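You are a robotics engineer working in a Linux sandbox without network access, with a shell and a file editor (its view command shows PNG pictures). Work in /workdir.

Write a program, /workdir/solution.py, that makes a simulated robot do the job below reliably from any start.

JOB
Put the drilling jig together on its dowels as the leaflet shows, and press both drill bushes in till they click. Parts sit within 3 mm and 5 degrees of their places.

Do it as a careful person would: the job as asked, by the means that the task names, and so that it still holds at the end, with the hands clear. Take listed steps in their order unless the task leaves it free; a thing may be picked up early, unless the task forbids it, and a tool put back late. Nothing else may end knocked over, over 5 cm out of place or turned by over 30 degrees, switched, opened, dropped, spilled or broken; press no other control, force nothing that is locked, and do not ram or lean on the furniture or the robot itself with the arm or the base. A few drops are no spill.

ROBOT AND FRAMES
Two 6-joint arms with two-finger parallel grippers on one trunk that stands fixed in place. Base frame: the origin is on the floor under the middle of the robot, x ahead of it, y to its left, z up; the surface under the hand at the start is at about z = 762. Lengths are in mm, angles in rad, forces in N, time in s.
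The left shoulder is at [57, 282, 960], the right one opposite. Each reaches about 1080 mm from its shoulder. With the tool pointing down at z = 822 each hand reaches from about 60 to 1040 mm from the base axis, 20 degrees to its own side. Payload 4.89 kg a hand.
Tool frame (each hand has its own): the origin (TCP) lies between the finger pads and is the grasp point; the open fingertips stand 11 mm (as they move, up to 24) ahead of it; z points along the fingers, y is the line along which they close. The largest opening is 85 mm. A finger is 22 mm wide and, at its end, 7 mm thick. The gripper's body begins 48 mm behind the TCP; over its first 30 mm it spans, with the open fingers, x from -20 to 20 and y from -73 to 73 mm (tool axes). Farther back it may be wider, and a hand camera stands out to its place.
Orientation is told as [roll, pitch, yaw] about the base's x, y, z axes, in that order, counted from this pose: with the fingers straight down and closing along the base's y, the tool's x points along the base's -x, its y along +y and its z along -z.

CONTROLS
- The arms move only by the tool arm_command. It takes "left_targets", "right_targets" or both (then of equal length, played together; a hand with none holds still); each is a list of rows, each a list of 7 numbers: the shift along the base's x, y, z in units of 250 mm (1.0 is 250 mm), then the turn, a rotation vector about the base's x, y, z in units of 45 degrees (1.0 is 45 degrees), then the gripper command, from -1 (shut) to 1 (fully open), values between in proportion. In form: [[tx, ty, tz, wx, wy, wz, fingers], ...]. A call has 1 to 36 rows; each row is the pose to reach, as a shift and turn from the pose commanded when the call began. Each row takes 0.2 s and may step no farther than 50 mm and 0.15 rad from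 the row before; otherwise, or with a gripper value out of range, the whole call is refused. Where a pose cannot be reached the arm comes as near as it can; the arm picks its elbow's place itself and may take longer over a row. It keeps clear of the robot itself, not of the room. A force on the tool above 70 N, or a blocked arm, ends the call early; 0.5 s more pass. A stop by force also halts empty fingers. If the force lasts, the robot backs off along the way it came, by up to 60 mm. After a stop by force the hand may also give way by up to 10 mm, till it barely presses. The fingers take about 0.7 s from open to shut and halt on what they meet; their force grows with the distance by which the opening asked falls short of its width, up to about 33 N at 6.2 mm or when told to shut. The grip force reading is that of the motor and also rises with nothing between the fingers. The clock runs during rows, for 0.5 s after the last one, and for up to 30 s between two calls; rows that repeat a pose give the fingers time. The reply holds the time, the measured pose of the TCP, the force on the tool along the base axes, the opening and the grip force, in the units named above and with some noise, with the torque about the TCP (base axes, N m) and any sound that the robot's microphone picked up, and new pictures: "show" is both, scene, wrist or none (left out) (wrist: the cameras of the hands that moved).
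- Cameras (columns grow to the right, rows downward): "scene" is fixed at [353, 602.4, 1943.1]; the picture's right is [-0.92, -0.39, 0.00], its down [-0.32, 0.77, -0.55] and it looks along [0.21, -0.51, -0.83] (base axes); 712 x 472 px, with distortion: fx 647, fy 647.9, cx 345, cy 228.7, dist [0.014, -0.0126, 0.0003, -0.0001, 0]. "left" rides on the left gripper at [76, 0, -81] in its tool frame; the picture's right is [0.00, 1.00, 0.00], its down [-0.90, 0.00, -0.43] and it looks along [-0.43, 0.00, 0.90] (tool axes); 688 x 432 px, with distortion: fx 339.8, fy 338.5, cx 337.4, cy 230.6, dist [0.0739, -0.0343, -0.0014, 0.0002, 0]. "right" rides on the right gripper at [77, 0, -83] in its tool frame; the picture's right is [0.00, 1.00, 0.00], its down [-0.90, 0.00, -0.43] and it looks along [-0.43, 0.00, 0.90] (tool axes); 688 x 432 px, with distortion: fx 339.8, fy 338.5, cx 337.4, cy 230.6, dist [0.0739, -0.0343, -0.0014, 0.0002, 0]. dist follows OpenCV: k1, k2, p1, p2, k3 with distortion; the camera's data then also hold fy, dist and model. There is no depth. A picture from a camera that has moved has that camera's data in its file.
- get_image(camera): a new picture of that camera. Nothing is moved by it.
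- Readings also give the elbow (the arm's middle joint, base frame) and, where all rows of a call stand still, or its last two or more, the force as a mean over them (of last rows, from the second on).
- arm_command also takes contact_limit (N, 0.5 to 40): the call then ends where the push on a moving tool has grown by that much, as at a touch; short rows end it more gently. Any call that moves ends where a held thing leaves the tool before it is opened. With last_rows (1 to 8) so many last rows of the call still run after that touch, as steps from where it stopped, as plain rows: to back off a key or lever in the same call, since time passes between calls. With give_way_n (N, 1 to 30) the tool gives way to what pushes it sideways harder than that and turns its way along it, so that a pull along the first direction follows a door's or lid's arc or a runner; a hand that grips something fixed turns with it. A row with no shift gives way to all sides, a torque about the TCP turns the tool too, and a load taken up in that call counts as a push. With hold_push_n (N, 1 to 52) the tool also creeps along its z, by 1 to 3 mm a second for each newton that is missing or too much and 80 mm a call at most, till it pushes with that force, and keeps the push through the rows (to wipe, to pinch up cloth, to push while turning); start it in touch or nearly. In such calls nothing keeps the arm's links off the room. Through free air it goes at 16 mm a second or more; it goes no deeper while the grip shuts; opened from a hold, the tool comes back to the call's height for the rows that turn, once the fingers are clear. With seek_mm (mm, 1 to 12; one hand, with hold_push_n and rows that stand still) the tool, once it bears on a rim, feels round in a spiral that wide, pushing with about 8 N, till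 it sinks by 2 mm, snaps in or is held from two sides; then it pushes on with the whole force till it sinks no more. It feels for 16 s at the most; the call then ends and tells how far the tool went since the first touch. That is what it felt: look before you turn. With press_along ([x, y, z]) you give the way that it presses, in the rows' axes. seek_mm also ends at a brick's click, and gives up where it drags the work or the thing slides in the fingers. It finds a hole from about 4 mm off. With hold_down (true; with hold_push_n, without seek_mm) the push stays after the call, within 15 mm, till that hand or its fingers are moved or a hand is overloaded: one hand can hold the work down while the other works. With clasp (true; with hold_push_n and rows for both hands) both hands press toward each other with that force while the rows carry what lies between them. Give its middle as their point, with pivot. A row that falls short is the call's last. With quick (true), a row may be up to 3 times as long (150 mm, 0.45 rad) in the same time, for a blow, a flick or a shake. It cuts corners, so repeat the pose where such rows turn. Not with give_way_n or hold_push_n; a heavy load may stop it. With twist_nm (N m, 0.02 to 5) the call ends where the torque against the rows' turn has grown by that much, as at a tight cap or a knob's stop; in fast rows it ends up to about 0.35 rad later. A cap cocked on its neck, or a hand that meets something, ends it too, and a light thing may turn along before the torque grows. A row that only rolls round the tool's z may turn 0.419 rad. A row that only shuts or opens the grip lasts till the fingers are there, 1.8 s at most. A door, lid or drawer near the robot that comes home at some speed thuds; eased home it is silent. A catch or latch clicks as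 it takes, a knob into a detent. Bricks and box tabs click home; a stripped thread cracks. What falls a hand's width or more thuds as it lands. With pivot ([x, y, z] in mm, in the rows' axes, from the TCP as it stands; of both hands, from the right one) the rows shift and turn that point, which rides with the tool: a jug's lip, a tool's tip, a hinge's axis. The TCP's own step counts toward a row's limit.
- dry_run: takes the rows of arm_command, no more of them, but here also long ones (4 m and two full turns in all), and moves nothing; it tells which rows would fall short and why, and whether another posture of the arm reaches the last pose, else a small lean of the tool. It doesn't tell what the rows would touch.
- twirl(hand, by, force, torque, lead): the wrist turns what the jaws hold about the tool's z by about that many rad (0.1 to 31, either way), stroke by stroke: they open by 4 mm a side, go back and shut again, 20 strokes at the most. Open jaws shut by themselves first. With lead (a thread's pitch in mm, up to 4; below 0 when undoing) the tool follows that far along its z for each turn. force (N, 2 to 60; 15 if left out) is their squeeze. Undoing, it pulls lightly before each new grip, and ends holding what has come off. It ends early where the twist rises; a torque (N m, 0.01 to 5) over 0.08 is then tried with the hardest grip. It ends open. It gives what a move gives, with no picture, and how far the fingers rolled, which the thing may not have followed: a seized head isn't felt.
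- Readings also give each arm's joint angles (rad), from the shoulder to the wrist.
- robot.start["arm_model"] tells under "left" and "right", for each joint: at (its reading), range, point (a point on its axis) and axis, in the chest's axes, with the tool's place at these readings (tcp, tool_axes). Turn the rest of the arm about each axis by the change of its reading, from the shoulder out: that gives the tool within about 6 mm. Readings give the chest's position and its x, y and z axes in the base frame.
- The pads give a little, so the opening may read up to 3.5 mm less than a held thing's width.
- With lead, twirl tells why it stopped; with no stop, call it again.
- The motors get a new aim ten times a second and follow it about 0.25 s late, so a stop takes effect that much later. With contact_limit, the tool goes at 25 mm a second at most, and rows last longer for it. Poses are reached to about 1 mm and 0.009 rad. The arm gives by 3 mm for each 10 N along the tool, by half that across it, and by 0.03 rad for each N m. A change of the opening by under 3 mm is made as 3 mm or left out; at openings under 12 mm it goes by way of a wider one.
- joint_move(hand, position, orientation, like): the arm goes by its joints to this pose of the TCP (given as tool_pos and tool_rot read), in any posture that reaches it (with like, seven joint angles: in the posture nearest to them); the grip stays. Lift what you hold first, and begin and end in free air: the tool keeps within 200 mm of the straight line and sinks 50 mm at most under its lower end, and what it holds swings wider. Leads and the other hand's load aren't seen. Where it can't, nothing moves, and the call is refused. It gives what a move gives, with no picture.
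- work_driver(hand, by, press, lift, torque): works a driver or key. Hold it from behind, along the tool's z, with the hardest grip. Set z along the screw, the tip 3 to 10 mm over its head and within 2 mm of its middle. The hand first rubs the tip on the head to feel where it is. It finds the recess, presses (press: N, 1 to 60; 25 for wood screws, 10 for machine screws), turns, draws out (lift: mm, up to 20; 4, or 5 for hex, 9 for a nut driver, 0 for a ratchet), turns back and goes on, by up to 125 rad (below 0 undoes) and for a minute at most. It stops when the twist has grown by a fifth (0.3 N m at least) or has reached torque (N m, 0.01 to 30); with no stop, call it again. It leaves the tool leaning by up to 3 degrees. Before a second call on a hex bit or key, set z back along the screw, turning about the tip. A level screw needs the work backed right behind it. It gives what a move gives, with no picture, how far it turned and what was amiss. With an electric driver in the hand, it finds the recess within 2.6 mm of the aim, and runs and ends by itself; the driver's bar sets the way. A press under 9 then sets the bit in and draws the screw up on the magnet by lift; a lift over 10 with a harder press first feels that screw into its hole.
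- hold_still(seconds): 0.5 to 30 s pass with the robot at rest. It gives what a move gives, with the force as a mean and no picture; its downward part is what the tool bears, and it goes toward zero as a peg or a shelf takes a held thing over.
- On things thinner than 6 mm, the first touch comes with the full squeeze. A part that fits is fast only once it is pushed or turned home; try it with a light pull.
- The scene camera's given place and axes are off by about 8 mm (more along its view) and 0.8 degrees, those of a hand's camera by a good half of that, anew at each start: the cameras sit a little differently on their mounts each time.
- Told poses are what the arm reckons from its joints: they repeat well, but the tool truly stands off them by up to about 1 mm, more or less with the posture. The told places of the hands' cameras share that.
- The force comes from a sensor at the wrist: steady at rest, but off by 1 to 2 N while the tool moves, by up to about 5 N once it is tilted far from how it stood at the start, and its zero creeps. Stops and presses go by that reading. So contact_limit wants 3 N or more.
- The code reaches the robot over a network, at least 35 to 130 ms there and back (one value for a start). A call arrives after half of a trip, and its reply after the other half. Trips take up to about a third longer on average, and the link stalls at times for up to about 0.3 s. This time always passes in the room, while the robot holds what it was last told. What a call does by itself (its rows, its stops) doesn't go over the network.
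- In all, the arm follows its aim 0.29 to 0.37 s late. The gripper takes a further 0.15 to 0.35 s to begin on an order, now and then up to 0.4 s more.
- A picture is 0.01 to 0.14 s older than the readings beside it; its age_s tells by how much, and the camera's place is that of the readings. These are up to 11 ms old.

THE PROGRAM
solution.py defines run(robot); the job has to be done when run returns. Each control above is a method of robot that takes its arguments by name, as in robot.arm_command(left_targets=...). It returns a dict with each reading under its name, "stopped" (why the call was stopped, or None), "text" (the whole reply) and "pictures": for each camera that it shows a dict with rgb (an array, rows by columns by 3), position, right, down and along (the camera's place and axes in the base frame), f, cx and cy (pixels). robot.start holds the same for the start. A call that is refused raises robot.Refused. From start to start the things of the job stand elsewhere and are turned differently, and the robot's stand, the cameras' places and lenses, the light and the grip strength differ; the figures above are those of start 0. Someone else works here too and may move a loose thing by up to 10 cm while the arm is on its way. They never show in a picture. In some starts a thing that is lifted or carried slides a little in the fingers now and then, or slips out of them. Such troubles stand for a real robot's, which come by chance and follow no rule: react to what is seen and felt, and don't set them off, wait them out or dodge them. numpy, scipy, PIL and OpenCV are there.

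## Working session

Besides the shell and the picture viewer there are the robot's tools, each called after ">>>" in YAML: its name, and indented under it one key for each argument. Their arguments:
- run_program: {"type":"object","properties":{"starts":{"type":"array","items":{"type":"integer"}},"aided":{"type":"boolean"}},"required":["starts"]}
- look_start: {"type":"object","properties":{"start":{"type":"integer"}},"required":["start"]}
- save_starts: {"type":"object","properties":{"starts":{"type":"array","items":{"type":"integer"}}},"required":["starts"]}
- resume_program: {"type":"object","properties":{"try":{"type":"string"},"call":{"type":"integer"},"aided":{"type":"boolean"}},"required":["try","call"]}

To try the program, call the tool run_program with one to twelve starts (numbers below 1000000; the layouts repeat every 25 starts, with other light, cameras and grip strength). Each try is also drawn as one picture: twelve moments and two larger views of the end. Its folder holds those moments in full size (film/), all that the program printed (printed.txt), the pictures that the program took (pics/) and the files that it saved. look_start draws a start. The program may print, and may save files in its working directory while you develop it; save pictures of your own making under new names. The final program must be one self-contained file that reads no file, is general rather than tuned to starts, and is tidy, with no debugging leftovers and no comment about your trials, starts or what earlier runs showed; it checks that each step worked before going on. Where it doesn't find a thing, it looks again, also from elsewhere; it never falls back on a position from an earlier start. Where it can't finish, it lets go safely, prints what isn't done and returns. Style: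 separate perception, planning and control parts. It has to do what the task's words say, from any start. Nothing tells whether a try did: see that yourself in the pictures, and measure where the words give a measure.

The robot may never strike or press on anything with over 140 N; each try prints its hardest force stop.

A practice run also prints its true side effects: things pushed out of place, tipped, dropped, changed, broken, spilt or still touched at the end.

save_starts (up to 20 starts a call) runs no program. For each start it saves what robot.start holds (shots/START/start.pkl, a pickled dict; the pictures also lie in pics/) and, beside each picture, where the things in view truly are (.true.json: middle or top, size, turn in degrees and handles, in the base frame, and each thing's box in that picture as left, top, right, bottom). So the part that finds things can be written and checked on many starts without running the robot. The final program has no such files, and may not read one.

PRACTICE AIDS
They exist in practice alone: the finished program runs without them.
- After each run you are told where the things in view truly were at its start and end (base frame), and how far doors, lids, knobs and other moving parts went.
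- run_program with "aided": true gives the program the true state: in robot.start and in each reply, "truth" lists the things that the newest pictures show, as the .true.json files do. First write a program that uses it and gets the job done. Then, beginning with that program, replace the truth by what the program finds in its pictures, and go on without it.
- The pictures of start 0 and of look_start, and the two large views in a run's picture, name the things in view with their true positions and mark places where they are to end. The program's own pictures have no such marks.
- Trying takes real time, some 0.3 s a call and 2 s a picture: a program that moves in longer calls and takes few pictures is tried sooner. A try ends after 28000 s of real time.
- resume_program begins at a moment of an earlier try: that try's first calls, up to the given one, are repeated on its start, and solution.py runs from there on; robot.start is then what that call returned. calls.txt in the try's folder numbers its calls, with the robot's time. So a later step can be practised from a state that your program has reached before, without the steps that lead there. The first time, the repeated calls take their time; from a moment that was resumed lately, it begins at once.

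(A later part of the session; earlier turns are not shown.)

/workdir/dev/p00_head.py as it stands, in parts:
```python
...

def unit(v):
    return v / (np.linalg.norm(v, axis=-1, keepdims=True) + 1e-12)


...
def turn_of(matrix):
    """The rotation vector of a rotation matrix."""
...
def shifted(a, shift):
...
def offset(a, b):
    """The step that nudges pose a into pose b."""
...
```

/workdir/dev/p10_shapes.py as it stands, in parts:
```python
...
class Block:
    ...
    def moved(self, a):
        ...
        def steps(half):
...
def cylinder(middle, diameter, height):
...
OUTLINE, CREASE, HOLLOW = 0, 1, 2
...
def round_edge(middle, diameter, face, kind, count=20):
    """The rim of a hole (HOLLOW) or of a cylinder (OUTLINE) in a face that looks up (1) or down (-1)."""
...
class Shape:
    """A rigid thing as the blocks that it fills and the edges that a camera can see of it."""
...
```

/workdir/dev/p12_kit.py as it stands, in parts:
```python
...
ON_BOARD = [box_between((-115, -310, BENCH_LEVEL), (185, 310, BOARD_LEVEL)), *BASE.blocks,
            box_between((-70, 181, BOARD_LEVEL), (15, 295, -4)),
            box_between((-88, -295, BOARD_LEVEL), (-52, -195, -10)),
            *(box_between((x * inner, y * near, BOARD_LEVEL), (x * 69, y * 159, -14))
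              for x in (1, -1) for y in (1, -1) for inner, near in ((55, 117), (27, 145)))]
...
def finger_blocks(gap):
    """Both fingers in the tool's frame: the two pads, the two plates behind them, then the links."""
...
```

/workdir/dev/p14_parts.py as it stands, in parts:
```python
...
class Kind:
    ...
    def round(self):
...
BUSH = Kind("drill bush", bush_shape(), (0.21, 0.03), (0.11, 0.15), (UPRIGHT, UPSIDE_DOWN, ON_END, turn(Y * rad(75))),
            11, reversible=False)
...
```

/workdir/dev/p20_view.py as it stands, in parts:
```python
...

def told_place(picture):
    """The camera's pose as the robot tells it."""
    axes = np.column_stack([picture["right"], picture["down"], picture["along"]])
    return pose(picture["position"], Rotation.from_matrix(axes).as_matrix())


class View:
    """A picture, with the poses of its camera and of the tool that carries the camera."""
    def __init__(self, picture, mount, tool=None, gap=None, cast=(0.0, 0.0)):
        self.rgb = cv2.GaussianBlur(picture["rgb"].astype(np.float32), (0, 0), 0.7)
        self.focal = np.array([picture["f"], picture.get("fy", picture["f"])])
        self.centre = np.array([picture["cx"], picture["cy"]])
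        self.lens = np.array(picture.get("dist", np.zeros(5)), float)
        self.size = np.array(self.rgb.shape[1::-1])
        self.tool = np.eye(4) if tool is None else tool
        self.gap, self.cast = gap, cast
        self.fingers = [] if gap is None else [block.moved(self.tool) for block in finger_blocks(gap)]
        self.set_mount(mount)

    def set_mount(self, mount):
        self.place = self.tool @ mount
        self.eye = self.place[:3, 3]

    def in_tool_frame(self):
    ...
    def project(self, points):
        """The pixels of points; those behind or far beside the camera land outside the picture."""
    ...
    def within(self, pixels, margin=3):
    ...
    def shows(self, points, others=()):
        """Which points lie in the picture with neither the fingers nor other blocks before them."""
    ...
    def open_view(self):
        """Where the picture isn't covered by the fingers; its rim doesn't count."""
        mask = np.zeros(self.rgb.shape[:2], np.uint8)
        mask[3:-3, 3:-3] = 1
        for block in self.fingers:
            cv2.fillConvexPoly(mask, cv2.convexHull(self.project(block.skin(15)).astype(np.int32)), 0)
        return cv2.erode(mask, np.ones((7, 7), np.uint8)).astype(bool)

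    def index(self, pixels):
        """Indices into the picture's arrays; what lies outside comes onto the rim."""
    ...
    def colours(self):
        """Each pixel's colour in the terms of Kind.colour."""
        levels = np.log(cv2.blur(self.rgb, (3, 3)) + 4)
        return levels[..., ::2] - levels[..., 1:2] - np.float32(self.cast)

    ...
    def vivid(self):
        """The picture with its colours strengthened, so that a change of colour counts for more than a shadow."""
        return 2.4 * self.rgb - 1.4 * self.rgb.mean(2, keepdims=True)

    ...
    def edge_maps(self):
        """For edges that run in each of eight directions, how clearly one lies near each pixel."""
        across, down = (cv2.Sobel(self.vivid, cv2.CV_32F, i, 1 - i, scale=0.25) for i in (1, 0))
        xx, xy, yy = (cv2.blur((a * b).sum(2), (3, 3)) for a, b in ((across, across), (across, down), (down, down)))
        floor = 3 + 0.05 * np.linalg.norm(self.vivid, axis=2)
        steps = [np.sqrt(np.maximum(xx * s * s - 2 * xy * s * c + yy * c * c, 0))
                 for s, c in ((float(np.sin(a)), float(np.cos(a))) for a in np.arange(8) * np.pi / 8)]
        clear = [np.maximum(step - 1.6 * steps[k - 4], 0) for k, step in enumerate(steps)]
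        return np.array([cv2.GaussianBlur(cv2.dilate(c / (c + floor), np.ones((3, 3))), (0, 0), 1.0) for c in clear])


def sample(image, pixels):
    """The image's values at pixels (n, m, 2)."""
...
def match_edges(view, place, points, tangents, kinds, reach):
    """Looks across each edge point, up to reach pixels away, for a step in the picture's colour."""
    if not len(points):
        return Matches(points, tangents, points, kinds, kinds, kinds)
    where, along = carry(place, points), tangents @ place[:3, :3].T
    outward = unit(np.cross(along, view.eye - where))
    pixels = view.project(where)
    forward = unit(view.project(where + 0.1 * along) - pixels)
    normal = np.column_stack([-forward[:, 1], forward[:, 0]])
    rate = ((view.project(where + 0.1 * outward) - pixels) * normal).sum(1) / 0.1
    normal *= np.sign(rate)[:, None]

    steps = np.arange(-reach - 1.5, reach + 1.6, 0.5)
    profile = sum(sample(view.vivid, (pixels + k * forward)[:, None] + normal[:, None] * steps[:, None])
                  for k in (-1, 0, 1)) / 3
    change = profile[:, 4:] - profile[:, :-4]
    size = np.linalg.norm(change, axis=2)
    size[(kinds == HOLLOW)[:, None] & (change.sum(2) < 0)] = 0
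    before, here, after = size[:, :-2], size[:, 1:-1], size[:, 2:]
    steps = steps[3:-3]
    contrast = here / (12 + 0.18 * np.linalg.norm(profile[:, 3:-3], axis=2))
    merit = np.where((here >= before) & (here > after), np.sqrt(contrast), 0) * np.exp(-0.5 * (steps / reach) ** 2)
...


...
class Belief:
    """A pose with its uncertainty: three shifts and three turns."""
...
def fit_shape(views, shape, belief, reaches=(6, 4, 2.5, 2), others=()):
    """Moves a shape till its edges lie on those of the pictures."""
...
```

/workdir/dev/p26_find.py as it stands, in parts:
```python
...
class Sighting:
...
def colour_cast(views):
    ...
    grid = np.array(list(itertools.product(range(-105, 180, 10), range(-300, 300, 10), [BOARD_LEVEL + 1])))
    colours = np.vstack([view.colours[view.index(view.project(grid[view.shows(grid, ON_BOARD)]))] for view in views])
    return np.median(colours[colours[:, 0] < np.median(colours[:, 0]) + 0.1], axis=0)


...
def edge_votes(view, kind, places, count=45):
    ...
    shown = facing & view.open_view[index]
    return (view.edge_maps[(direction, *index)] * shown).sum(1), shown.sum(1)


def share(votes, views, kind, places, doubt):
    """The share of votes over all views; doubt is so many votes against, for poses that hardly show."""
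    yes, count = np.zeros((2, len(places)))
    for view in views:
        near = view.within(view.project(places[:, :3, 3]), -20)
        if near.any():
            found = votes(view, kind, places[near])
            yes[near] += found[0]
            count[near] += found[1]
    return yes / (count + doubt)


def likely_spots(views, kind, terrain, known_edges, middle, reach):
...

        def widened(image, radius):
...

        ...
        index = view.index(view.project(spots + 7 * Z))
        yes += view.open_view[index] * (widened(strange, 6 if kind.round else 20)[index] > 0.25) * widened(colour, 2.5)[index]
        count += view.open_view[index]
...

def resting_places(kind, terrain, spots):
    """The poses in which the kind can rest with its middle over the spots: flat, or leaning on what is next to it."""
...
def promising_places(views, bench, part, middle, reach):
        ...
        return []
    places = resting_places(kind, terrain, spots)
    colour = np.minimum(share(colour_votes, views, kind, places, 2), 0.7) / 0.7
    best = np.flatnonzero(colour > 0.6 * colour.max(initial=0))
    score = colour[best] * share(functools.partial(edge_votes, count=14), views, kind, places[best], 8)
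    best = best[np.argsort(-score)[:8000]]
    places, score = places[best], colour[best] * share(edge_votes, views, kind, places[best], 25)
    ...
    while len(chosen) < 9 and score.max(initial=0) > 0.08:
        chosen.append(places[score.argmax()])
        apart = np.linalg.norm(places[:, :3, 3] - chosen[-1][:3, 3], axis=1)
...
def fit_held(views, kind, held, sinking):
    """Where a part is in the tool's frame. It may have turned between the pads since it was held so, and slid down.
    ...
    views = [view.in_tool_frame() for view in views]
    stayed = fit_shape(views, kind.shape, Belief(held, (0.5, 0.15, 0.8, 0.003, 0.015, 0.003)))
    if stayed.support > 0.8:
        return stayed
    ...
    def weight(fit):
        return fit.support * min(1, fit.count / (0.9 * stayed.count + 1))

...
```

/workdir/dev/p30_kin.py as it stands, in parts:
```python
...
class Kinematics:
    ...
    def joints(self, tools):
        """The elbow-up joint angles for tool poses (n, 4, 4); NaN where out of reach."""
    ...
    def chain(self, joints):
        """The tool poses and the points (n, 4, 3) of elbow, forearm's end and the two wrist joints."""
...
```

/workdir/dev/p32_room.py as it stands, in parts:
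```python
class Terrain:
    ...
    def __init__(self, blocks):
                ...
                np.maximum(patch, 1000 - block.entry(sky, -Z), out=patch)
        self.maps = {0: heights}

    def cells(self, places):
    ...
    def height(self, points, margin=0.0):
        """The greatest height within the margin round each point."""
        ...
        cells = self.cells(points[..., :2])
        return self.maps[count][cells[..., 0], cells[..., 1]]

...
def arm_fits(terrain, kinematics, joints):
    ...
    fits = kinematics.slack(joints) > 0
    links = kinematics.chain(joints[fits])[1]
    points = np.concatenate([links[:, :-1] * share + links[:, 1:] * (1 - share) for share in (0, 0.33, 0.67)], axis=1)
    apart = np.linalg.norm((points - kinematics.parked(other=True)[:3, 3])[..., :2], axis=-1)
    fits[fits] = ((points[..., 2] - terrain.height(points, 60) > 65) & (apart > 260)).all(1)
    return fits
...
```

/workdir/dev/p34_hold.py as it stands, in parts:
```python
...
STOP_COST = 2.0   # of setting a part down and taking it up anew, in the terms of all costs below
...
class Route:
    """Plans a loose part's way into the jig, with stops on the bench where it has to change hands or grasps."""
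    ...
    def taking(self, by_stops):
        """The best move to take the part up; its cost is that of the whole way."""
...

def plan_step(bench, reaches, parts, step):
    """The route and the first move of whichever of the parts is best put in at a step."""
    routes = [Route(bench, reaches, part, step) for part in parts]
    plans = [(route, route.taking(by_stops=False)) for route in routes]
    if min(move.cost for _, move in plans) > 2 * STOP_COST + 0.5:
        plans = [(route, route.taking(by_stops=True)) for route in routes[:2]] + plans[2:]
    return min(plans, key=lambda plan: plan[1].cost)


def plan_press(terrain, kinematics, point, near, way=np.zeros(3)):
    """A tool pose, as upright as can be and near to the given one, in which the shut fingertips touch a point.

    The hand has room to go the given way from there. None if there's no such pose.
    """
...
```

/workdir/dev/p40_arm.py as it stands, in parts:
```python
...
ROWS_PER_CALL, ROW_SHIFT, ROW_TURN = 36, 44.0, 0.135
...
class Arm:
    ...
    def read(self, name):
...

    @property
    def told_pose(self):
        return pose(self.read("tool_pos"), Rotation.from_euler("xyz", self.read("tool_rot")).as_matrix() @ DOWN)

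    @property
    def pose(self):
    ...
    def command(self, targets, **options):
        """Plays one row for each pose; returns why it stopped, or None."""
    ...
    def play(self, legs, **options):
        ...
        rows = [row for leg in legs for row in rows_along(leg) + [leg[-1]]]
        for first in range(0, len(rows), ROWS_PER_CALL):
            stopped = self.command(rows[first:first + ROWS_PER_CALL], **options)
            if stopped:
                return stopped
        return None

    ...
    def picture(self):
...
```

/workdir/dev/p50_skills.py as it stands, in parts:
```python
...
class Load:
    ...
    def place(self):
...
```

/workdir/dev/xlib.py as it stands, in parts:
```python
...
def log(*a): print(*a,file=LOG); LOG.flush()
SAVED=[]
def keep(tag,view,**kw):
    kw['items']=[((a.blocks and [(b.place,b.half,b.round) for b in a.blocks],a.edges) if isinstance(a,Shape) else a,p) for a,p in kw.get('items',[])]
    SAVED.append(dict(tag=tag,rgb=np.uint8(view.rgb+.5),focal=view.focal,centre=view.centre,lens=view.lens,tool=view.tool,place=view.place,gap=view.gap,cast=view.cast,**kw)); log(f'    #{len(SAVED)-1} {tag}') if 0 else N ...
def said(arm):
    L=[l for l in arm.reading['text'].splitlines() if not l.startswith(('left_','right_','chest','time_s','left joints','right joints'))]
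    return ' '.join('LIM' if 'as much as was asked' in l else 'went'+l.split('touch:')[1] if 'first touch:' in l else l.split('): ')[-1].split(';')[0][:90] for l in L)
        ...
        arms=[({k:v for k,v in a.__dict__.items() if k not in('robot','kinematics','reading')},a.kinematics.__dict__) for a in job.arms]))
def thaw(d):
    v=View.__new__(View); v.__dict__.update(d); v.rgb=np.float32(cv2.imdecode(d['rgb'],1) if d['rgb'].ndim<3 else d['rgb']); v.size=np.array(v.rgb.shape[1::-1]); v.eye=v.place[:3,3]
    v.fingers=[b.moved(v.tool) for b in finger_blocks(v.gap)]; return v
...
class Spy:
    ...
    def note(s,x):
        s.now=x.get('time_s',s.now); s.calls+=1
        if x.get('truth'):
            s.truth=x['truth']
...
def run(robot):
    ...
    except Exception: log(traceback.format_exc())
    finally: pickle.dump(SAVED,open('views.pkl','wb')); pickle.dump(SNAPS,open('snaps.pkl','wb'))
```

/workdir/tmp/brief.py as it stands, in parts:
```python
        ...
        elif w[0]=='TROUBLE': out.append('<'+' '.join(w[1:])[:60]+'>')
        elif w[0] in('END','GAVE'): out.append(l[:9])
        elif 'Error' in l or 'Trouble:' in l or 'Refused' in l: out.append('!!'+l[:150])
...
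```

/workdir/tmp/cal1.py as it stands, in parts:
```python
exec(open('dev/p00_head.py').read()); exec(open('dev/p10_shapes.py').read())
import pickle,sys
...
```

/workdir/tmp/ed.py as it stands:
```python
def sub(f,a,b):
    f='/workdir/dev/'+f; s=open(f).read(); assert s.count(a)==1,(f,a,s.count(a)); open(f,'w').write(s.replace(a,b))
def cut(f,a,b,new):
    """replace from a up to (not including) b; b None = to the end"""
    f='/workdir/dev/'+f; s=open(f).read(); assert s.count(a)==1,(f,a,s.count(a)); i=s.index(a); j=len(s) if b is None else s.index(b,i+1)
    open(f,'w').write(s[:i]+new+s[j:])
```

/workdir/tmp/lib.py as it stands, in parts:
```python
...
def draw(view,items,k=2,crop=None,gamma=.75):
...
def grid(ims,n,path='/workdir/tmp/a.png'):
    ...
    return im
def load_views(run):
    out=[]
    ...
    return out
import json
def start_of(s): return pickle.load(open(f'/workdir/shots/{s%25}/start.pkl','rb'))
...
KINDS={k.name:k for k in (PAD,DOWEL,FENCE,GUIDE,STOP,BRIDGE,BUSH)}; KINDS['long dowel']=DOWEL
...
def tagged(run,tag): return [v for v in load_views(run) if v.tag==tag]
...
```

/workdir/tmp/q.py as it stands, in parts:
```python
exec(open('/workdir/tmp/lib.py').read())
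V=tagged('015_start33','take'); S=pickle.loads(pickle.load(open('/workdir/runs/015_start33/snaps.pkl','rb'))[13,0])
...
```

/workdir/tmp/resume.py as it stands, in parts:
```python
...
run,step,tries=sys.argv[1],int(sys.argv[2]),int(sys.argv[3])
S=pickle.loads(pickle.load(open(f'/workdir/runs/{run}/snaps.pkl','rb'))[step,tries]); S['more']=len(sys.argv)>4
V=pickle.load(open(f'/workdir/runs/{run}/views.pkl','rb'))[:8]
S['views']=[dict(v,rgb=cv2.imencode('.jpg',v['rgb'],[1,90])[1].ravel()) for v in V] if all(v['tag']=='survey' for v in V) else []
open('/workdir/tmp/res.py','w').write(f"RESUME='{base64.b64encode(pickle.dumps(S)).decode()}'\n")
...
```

View /workdir/runs/015_start33/film.png

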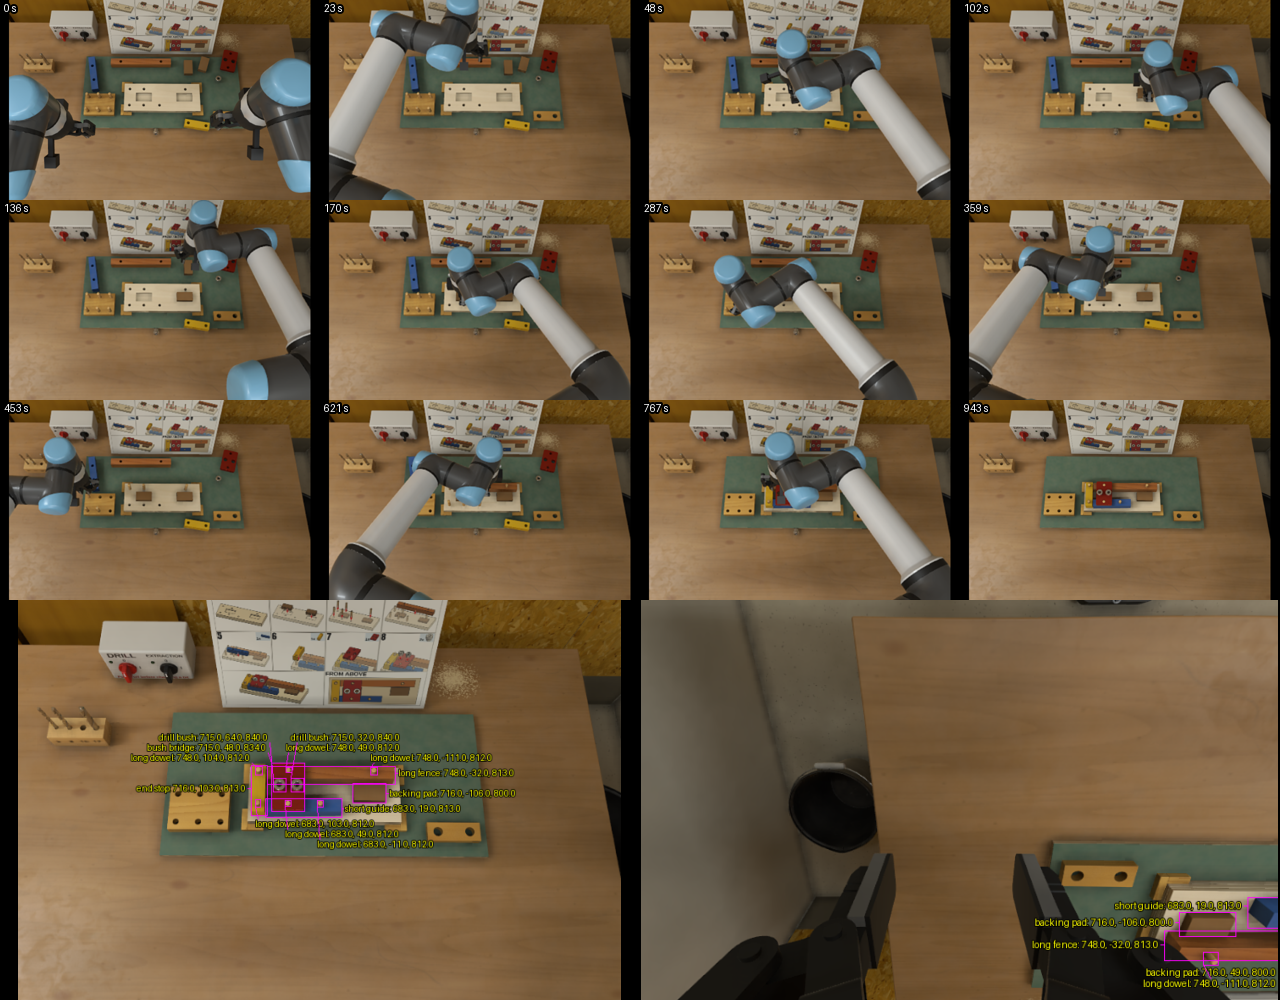

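```bash
cd /workdir; cat > tmp/e.py <<'EOF'
exec(open('/workdir/tmp/ed.py').read())
sub('p20_view.py','''        self.rgb = cv2.GaussianBlur(picture["rgb"].astype(np.float32), (0, 0), 0.7)
''','''        self.raw = picture["rgb"]
''')
sub('p20_view.py','np.array(self.rgb.shape[1::-1])','np.array(self.raw.shape[1::-1])')
sub('p20_view.py','np.zeros(self.rgb.shape[:2], np.uint8)','np.zeros(self.raw.shape[:2], np.uint8)')
sub('p20_view.py','''    def set_mount(self, mount):''','''    @property
    def rgb(self):
        return cv2.GaussianBlur(np.float32(self.raw), (0, 0), 0.7)

    def set_mount(self, mount):''')
sub('p20_view.py','return levels[..., ::2] - levels[..., 1:2] - np.float32(self.cast)','return np.float16(levels[..., ::2] - levels[..., 1:2] - np.float32(self.cast))')
sub('p20_view.py','''        return 2.4 * self.rgb - 1.4 * self.rgb.mean(2, keepdims=True)''','''        return np.int16(cv2.transform(self.rgb, FINE * (2.4 * np.eye(3) - 1.4 / 3)))''')
sub('p20_view.py','''so that a change of colour counts for more than a shadow."""''','''so that a change of colour counts for more than a shadow."""''')
sub('p20_view.py','''how clearly one lies near each pixel."""
        across, down = (cv2.Sobel(self.vivid, cv2.CV_32F, i, 1 - i, scale=0.25) for i in (1, 0))''','''how clearly one lies near each pixel, from 0 to 255."""
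        across, down = (cv2.Sobel(self.vivid, cv2.CV_32F, i, 1 - i, scale=0.25 / FINE) for i in (1, 0))''')
sub('p20_view.py','floor = 3 + 0.05 * np.linalg.norm(self.vivid, axis=2)','floor = 3 + 0.05 * np.linalg.norm(np.float32(self.vivid), axis=2) / FINE')
sub('p20_view.py','return np.array([cv2.GaussianBlur(cv2.dilate(c / (c + floor), np.ones((3, 3))), (0, 0), 1.0) for c in clear])','return np.uint8([cv2.GaussianBlur(cv2.dilate(255 * c / (c + floor), np.ones((3, 3))), (0, 0), 1.0) for c in clear])')
sub('p20_view.py','''    profile = sum(sample(view.vivid, (pixels + k * forward)[:, None] + normal[:, None] * steps[:, None])
                  for k in (-1, 0, 1)) / 3''','''    profile = np.mean([sample(view.vivid, (pixels + k * forward)[:, None] + normal[:, None] * steps[:, None])
                       for k in (-1, 0, 1)], axis=0) / FINE''')
sub('p20_view.py','''def told_place(picture):''','''FINE = 16  # levels and heights that are kept as whole numbers are counted in parts of this size


def told_place(picture):''')
sub('p20_view.py','====\n\n\nFINE','====\n\nFINE')
sub('p26_find.py','''    colours = np.vstack([view.colours[view.index(view.project(grid[view.shows(grid, ON_BOARD)]))] for view in views])''','''    colours = np.vstack([view.colours[view.index(view.project(grid[view.shows(grid, ON_BOARD)]))] for view in views], dtype=float)''')
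sub('p26_find.py','return (view.edge_maps[(direction, *index)] * shown).sum(1), shown.sum(1)','return (view.edge_maps[(direction, *index)] * shown).sum(1) / 255, shown.sum(1)')
cut('p26_find.py','''    for view in views:
        near = view.within(view.project(places[:, :3, 3]), -20)''','    return yes / (count + doubt)','''    for view in views:
        for near in batches(np.flatnonzero(view.within(view.project(places[:, :3, 3]), -20)), 2000):
            found = votes(view, kind, places[near])
            yes[near] += found[0]
            count[near] += found[1]
''')
sub('p26_find.py','(widened(strange, 6 if kind.round else 20)[index] > 0.25)','(widened(strange, 6 if kind.round else 20)[index] > 63)')
cut('p26_find.py','''    places = resting_places(kind, terrain, spots)
    colour =''','''    best = best[np.argsort(-score)[:8000]]''','''    found = []
    for some in batches(spots, 400):
        places = resting_places(kind, terrain, some)
        colour = np.minimum(share(colour_votes, views, kind, places, 2), 0.7) / 0.7
        found.append((np.float32(places[colour > 0.3]), colour[colour > 0.3]))
    places, colour = map(np.concatenate, zip(*found))
    best = np.flatnonzero(colour > 0.6 * colour.max(initial=0))
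    score = colour[best] * share(functools.partial(edge_votes, count=14), views, kind, places[best], 8)
''')
sub('p26_find.py','chosen.append(places[score.argmax()])','chosen.append(np.float64(places[score.argmax()]))')
sub('p00_head.py','''def unit(v):''','''def batches(items, size):
    return [items[first:first + size] for first in range(0, len(items), size)]


def unit(v):''')
sub('p40_arm.py','''        for first in range(0, len(rows), ROWS_PER_CALL):
            stopped = self.command(rows[first:first + ROWS_PER_CALL], **options)
            if stopped:
                return stopped
''','''        for some in batches(rows, ROWS_PER_CALL):
            if stopped := self.command(some, **options):
                return stopped
''')
sub('p32_room.py','self.maps = {0: heights}','self.maps = {0: np.int16(np.rint(heights * FINE))}')
sub('p32_room.py','return self.maps[count][cells[..., 0], cells[..., 1]]','return self.maps[count][cells[..., 0], cells[..., 1]] / FINE')
sub('p32_room.py','''    links = kinematics.chain(joints[fits])[1]
    points = np.concatenate([links[:, :-1] * share + links[:, 1:] * (1 - share) for share in (0, 0.33, 0.67)], axis=1)
''','''    tools, links = kinematics.chain(joints[fits])
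    ahead = np.concatenate([links[:, 2:], tools[:, None, :3, 3]], axis=1)
    caps = links[:, 1:] - 25 * unit(ahead - links[:, 1:])  # the wrist's housings stand out behind their joints
    points = np.concatenate([links[:, :-1] * share + links[:, 1:] * (1 - share) for share in (0, 0.33, 0.67)] + [caps], axis=1)
''')
sub('p32_room.py','terrain.height(points, 60) > 65','terrain.height(points, 60) > 72')
cut('p34_hold.py','def plan_step(','def plan_press(','''def plan_step(bench, reaches, parts, step):
    """The route and the first move of whichever of the parts is best put in at a step."""
    def best(some, by_stops):
        routes = (Route(bench, reaches, part, step) for part in some)
        return min(((route, route.taking(by_stops)) for route in routes), key=lambda plan: plan[1].cost)

    direct = best(parts, by_stops=False)
    if direct[1].cost < 2 * STOP_COST + 0.5:
        return direct
    return min(direct, best(parts[:2], by_stops=True), key=lambda plan: plan[1].cost)


''')
sub('xlib.py',"rgb=np.uint8(view.rgb+.5),","raw=view.raw,")
sub('xlib.py',"SAVED.append(dict(","pickle.dump(dict(")
sub('xlib.py',"cast=view.cast,**kw)); log(f'    #{len(SAVED)-1} {tag}') if 0 else None","cast=view.cast,**kw),SAVED); SAVED.flush()")
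sub('xlib.py',"SAVED=[]","SAVED=open('views.pkl','wb'); import resource")
sub('xlib.py',"pickle.dump(SAVED,open('views.pkl','wb')); pickle.dump(SNAPS,open('snaps.pkl','wb'))","log('MEM',resource.getrusage(0).ru_maxrss//1024)")
sub('xlib.py',"def thaw(d):","    pickle.dump(SNAPS,open('snaps.pkl','wb'))\ndef thaw(d):")
sub('xlib.py',"v.rgb=np.float32(cv2.imdecode(d['rgb'],1) if d['rgb'].ndim<3 else d['rgb']); v.size=np.array(v.rgb.shape[1::-1])","v.raw=cv2.imdecode(d['raw'],1); v.size=np.array(v.raw.shape[1::-1])")
sub('xlib.py',"        if x.get('truth'):","""        for l in x.get('text','').splitlines():
            if 'hardest press' in l and l!=s.__dict__.get('hard'): s.hard=l; log('ARMHIT call',s.calls,l)
            if l.startswith('heard') and 'thud' in l: log('   THUD',l)
        if x.get('truth'):""")
sub('xlib.py',"'right joints'))]","'right joints','hardest'))]")
s=open('/workdir/tmp/lib.py').read()
a=s.index('def load_views'); b=s.index('import json')
s=s[:a]+'''def all_pickles(path):
    out=[]; f=open(path,'rb')
    while True:
        try: x=pickle.load(f)
        except Exception: return out
        out+=x if isinstance(x,list) else [x]
def load_views(run):
    out=[]
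    for s in all_pickles(f'/workdir/runs/{run}/views.pkl'):
        v=View.__new__(View)
        if 'rgb' in s:
            r=s.pop('rgb'); r=r.astype(np.float32)/(256 if r.dtype==np.uint16 else 1); s['raw']=r+(r-cv2.GaussianBlur(r,(0,0),.7))*1.3
        v.__dict__.update(s); v.size=np.array(v.raw.shape[1::-1]); v.eye=v.place[:3,3]
        v.fingers=[] if v.gap is None else [b.moved(v.tool) for b in finger_blocks(v.gap)]; out.append(v)
    return out
'''+s[b:]
open('/workdir/tmp/lib.py','w').write(s)
s=open('/workdir/tmp/resume.py').read()
s=s.replace("V=pickle.load(open(f'/workdir/runs/{run}/views.pkl','rb'))[:8]","f=open(f'/workdir/runs/{run}/views.pkl','rb'); V=pickle.load(f); V=V[:8] if isinstance(V,list) else [V]+[pickle.load(f) for _ in range(7)]")
s=s.replace("dict(v,rgb=cv2.imencode('.jpg',v['rgb'],[1,90])[1].ravel())","dict({k:x for k,x in v.items() if k!='rgb'},raw=cv2.imencode('.jpg',v.get('raw',v.get('rgb')),[1,90])[1].ravel())")
open('/workdir/tmp/resume.py','w').write(s)
s=open('/workdir/tmp/brief.py').read()
s=s.replace("elif w[0] in('END','GAVE')","elif w[0]=='ARMHIT': out.append('!!'+l)\n        elif w[0] in('drag','THUD'): out.append(w[0])\n        elif w[0] in('END','GAVE','MEM')")
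open('/workdir/tmp/brief.py','w').write(s)
EOF
python tmp/e.py; ./build.sh dev; python tmp/mem.py; python -c "import numpy,cv2;print(numpy.__version__,cv2.__version__)"
```

```text
2247 solution.py
start 93 93 0.0
views 161 154 0.2
stock8 262 253 10.0
stock16 295 296 20.2
jig 302 302 20.9
[('long fence', [125.2, -186.0, -8.9]), ('short guide', [142.6, 175.1, -10.3]), ('end stop', [-128.0, 84.6, -11.9]), ('bush bridge', [-101.9, -129.0, -17.5]), ('backing pad', [4.0, -194.0, -14.0]), ('backing pad', False), ('drill bush', [-41.2, -221.2, -13.8]), ('drill bush', [-161.6, -207.1, -25.7]), ('dowel', [-0.1, 195.8, 6.0]), ('dowel', [-55.1, 196.0, 6.0]), ('dowel', [0.2, 237.9, 6.0]), ('dowel', [-55.2, 237.7, 6.0]), ('dowel', [-0.2, 279.8, 6.0]), ('dowel', [-55.4, 279.4, 6.0])]
2.3.5 4.12.0
```

```bash
cd /workdir; cat > tmp/q.py <<'EOF'
exec(open('/workdir/tmp/lib.py').read())
V=tagged('015_start30','held')[-6:-2]; ims=[]
for v in V[:2]:
    b=v.tool@v.before; f=v.items[0][1]
    ims+=[draw(v,[],5,(b[:3,3],55)),draw(v,[(BUSH.shape,b)],5,(b[:3,3],55)),draw(v,[(BUSH.shape,f,(0,0,255))],5,(b[:3,3],55))]
grid(ims,3)
W=[v.in_tool_frame() for v in V[:2]]
for reach in ((6,4,2.5,2),(9,6,4,2.5,2)):
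  for sp in ((0.5, 0.15, 0.8, 0.003, 0.015, 0.003),(1.2, 0.15, 1.2, 0.003, 0.03, 0.003),(1.2,.5,1.2,.05,.03,.05)):
    f=fit_shape(W,BUSH.shape,Belief(V[0].before,sp),reach); print(f.support,f.count,offset(V[0].before,f.place))
EOF
python tmp/q.py
```

```text
0.4349016032737652 118 [-0.606 -0.006 -0.351  0.     0.001 -0.   ]
0.5912692038130326 114 [-1.474 -0.08  -0.713  0.     0.05  -0.   ]
0.5989930322328568 114 [-1.482 -0.1   -0.62   0.009  0.051  0.001]
0.44160512416423886 118 [-0.683 -0.001 -0.39   0.     0.001 -0.   ]
0.601649161579848 114 [-1.505 -0.097 -0.503  0.     0.049 -0.   ]
0.5997779225663805 114 [-1.511 -0.099 -0.534  0.009  0.049  0.   ]
```

View /workdir/tmp/a.png

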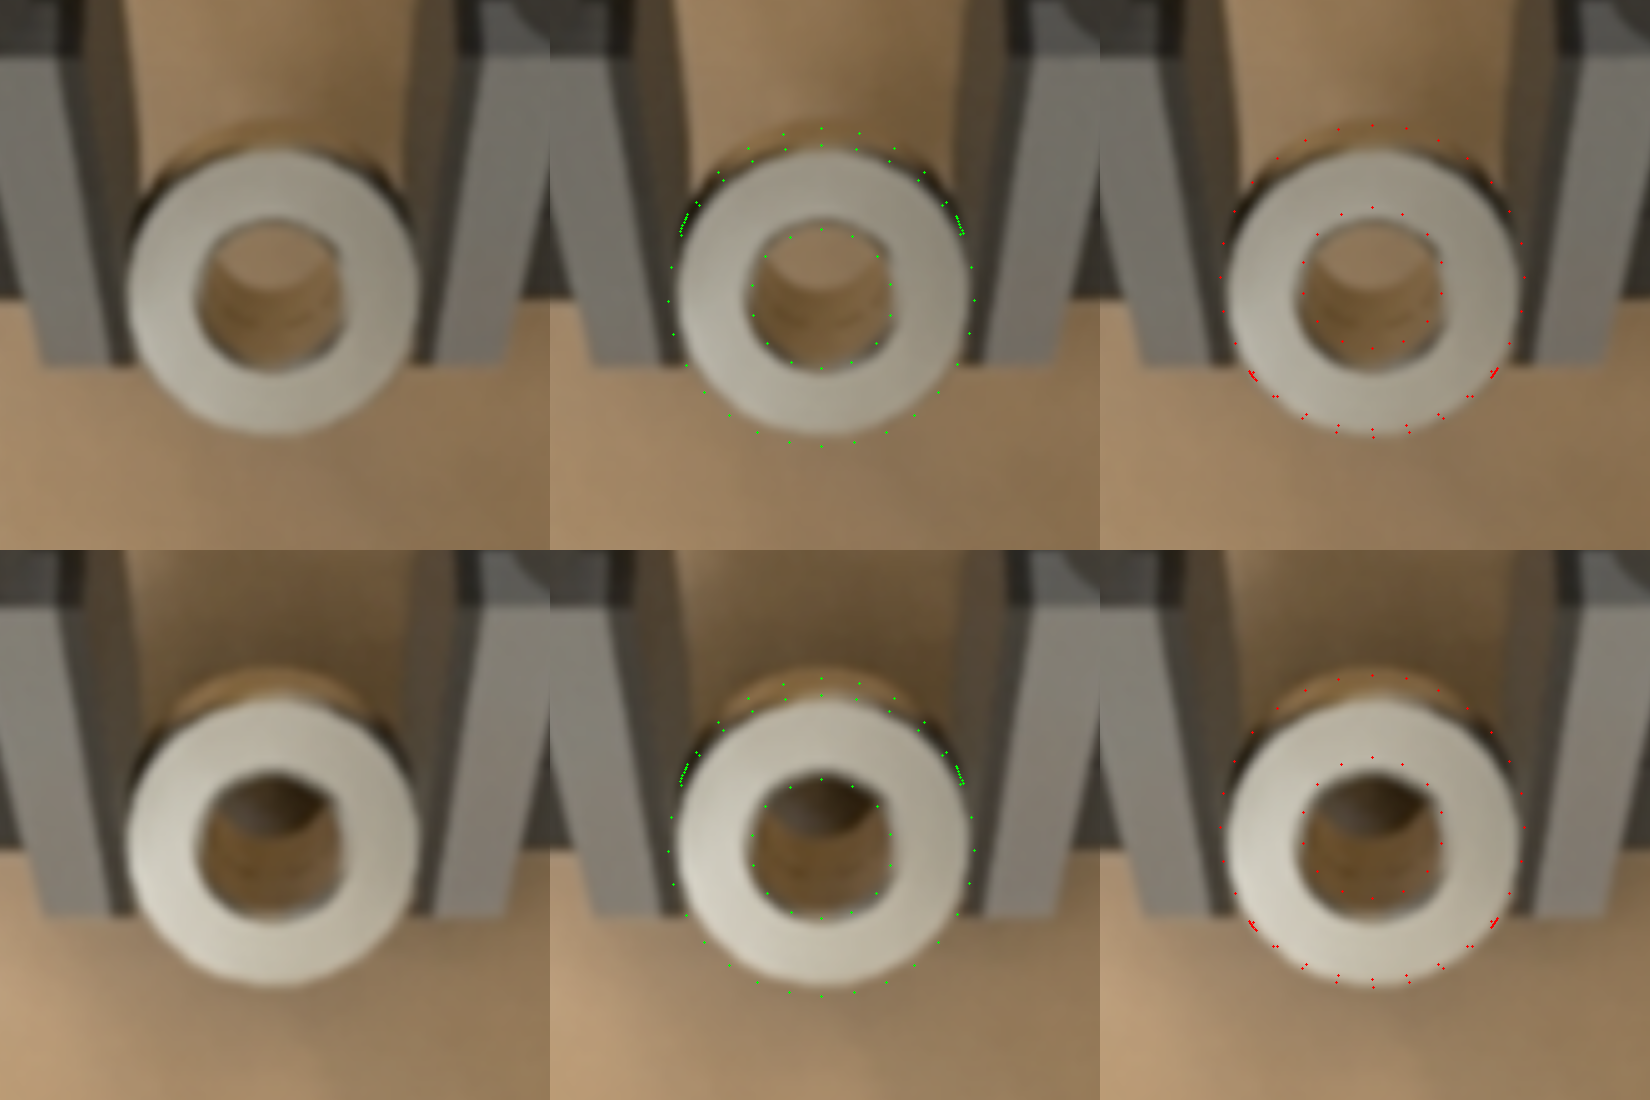

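```bash
cd /workdir; cat > tmp/e.py <<'EOF'
exec(open('/workdir/tmp/ed.py').read())
sub('p26_find.py','''    stayed = fit_shape(views, kind.shape, Belief(held, (0.5, 0.15, 0.8, 0.003, 0.015, 0.003)))
''','''    stayed = max((fit_shape(views, kind.shape, Belief(shifted(held, X * aside), (0.5, 0.15, 0.8, 0.003, 0.015, 0.003)))
                  for aside in (0, -1, 1)), key=lambda fit: fit.support - abs(fit.place[0, 3] - held[0, 3]) / 50)
''')
sub('p26_find.py','return fit.support * min(1, fit.count / (0.9 * stayed.count + 1))','return fit.support * min(1, fit.count / (0.9 * stayed.count + 1)) - 0.4 * np.linalg.norm(offset(held, fit.place)[3:])')
EOF
python tmp/e.py; cat > tmp/t16.py <<'EOF'
# held fits over a run: python tmp/t16.py RUN
from lib import *
import multiprocessing as mp
def one(d):
    run=d.split('/')[-1]; out=[]
    try: V=tagged(run,'held')
    except Exception: return out
    for i in range(0,len(V)-1,2):
        v=V[i]; k=KINDS[v.items[0][0]]; f=fit_held(V[i:i+2],k,v.before,v.sinking)
        out.append((run,i,k.name,f.support,np.r_[f.place[:3,3]-v.before[:3,3],turn_of(f.place[:3,:3]@v.before[:3,:3].T)[1]*57.3]))
    return out
with mp.Pool(2) as P: R=sum(P.map(one,sorted(glob.glob(f'/workdir/runs/{sys.argv[1]}_start*'))),[])
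for n in KINDS:
    r=[x for x in R if x[2]==n]
    if r: D=np.array([x[4] for x in r]); print(n,len(r),'sup',np.sort([x[3] for x in r])[[0,1,len(r)//2]].round(2),'med',np.median(D,0).round(2),'mad',np.median(abs(D-np.median(D,0)),0).round(2))
for x in R:
    if abs(x[4]).max()>1.8 or x[3]<.5: print(x[0],x[1],x[2],round(x[3],2),x[4].round(1))
EOF
cd tmp; python t16.py 015
```

```text
backing pad 16 sup [0.79 0.83 0.92] med [-0.92 -0.04  0.54  0.09] mad [0.22 0.02 0.33 0.56]
dowel 48 sup [0.78 0.81 0.92] med [ 0.02 -0.01 -0.03  0.13] mad [0.09 0.01 0.16 0.1 ]
long fence 11 sup [0.57 0.58 0.75] med [0.21 0.01 0.4  0.02] mad [0.17 0.04 0.22 0.18]
short guide 9 sup [0.89 0.89 0.91] med [ 0.14 -0.05  0.3  -0.15] mad [0.18 0.03 0.1  0.15]
end stop 9 sup [0.89 0.9  0.91] med [-0.28  0.03  0.21 -0.2 ] mad [0.29 0.02 0.25 0.08]
bush bridge 8 sup [0.7  0.72 0.74] med [-0.19 -0.02  0.18 -0.05] mad [0.48 0.   0.19 0.08]
drill bush 22 sup [0.6  0.66 0.76] med [-0.1   0.02 -0.09 -0.2 ] mad [0.15 0.03 0.23 0.38]
015_start26 2 backing pad 0.87 [-0.8 -0.   0.  -2.4]
015_start30 26 drill bush 0.66 [-4.2 -0.1  6.4  1. ]
015_start32 20 end stop 0.92 [-1.6  0.   3.5  0.2]
015_start33 26 drill bush 0.68 [-2.   0.1 -1.2  0.4]
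015_start43 16 long fence 0.57 [ 0.4  0.  -2.2  0.3]
015_start43 22 end stop 0.9 [-0.5  0.1 -2.4 -0.2]
```

```bash
cd /workdir; cat > tmp/q.py <<'EOF'
exec(open('/workdir/tmp/lib.py').read())
H=[];C=[];T=[]
for d in sorted(glob.glob('/workdir/runs/015_start*')):
    try: V=load_views(d.split('/')[-1])
    except Exception: continue
    V=[v for v in V if v.items and v.items[0][0]=='drill bush']
    h=[v for v in V if v.tag=='held']; H+=[([x.in_tool_frame() for x in h[i:i+2]],h[i].before) for i in range(0,len(h),2) if not(d.endswith('30') and i==4)]
    C+=[v for v in V if v.tag=='check']; T+=[v for v in V if v.tag=='take']
def shape(td,tz,bd,bz,ld=21.6,lz=.7,sd=15.2,sz=-10.2):
    rims = [round_edge(Z * tz, td, 1, OUTLINE, 28), round_edge(Z * lz, ld, -1, OUTLINE, 24), round_edge(Z * sz, sd, -1, OUTLINE, 24)]
    bores = [round_edge(Z * bz * face, bd, face, HOLLOW, 14) for face in (1, -1)]
    return Shape([cylinder((0, 0, 5.5), 22, 10), cylinder((0, 0, -5), 16, 11)], np.vstack(rims + bores))
for a in [(21.6,10.2,10,10),(21.2,10.3,10,10),(20.8,10.5,10,10),(21.2,10.3,10.6,10.3),(20.8,10.5,10.6,10.3),(20.4,10.5,11,10.5),(20.8,10.5,11,10.5),(20.8,10.5,11,10.5,22,.5),(20.8,10.5,10.6,10.3,21.2,1)]:
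    S=shape(*a)
    F=[fit_shape(W,S,Belief(b,(1.5,.15,2,.003,.015,.003))) for W,b in H]; D=np.array([f.place[:3,3]-b[:3,3] for f,(W,b) in zip(F,H)])
    G=[fit_shape([v],S,Belief(v.items[0][1],(1,1,.5,.01,.01,.01))) for v in C]; K=[fit_shape([v],S,Belief(v.items[0][1],(1,1,.5,.01,.01,.01))) for v in T]
    print(a,'held',np.percentile([f.support for f in F],[0,50]).round(2),np.median(D,0).round(1),abs(D).max(0).round(1),'check',np.percentile([f.support for f in G],[0,50]).round(2),'take',np.percentile([f.support for f in K],[15,50]).round(2))
ims=[draw(W[0],[],3,(b[:3,3],50)) for W,b in H[::2]]+[draw(v,[],5,(v.items[0][1][:3,3],30)) for v in C[:4]]
grid(ims,5)
EOF
python tmp/q.py
```

```text
(21.6, 10.2, 10, 10) held [0.23 0.76] [-0.2  0.  -0. ] [3.4 0.2 5.1] check [0.73 0.85] take [0.72 0.79]
(21.2, 10.3, 10, 10) held [0.24 0.76] [-0.2  0.  -0.1] [2.4 0.2 3.3] check [0.73 0.82] take [0.71 0.76]
(20.8, 10.5, 10, 10) held [0.41 0.77] [-0.5  0.   0.2] [2.5 0.1 1.7] check [0.7  0.79] take [0.69 0.74]
(21.2, 10.3, 10.6, 10.3) held [0.24 0.73] [-0.2  0.  -0.1] [2.4 0.2 3.3] check [0.7  0.81] take [0.67 0.72]
(20.8, 10.5, 10.6, 10.3) held [0.41 0.76] [-0.4  0.   0.1] [2.4 0.1 1.5] check [0.66 0.77] take [0.66 0.71]
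(20.4, 10.5, 11, 10.5) held [0.3  0.79] [ 0.   0.  -0.7] [1.6 0.1 1.4] check [0.61 0.7 ] take [0.61 0.67]
(20.8, 10.5, 11, 10.5) held [0.4  0.77] [-0.4  0.   0.1] [2.2 0.1 1.5] check [0.63 0.73] take [0.63 0.68]
(20.8, 10.5, 11, 10.5, 22, 0.5) held [0.25 0.76] [-0.5  0.   0.2] [1.2 0.1 1.7] check [0.65 0.74] take [0.61 0.68]
(20.8, 10.5, 10.6, 10.3, 21.2, 1) held [0.4  0.74] [-0.2  0.  -0.1] [2.  0.1 1.6] check [0.61 0.73] take [0.65 0.71]
```

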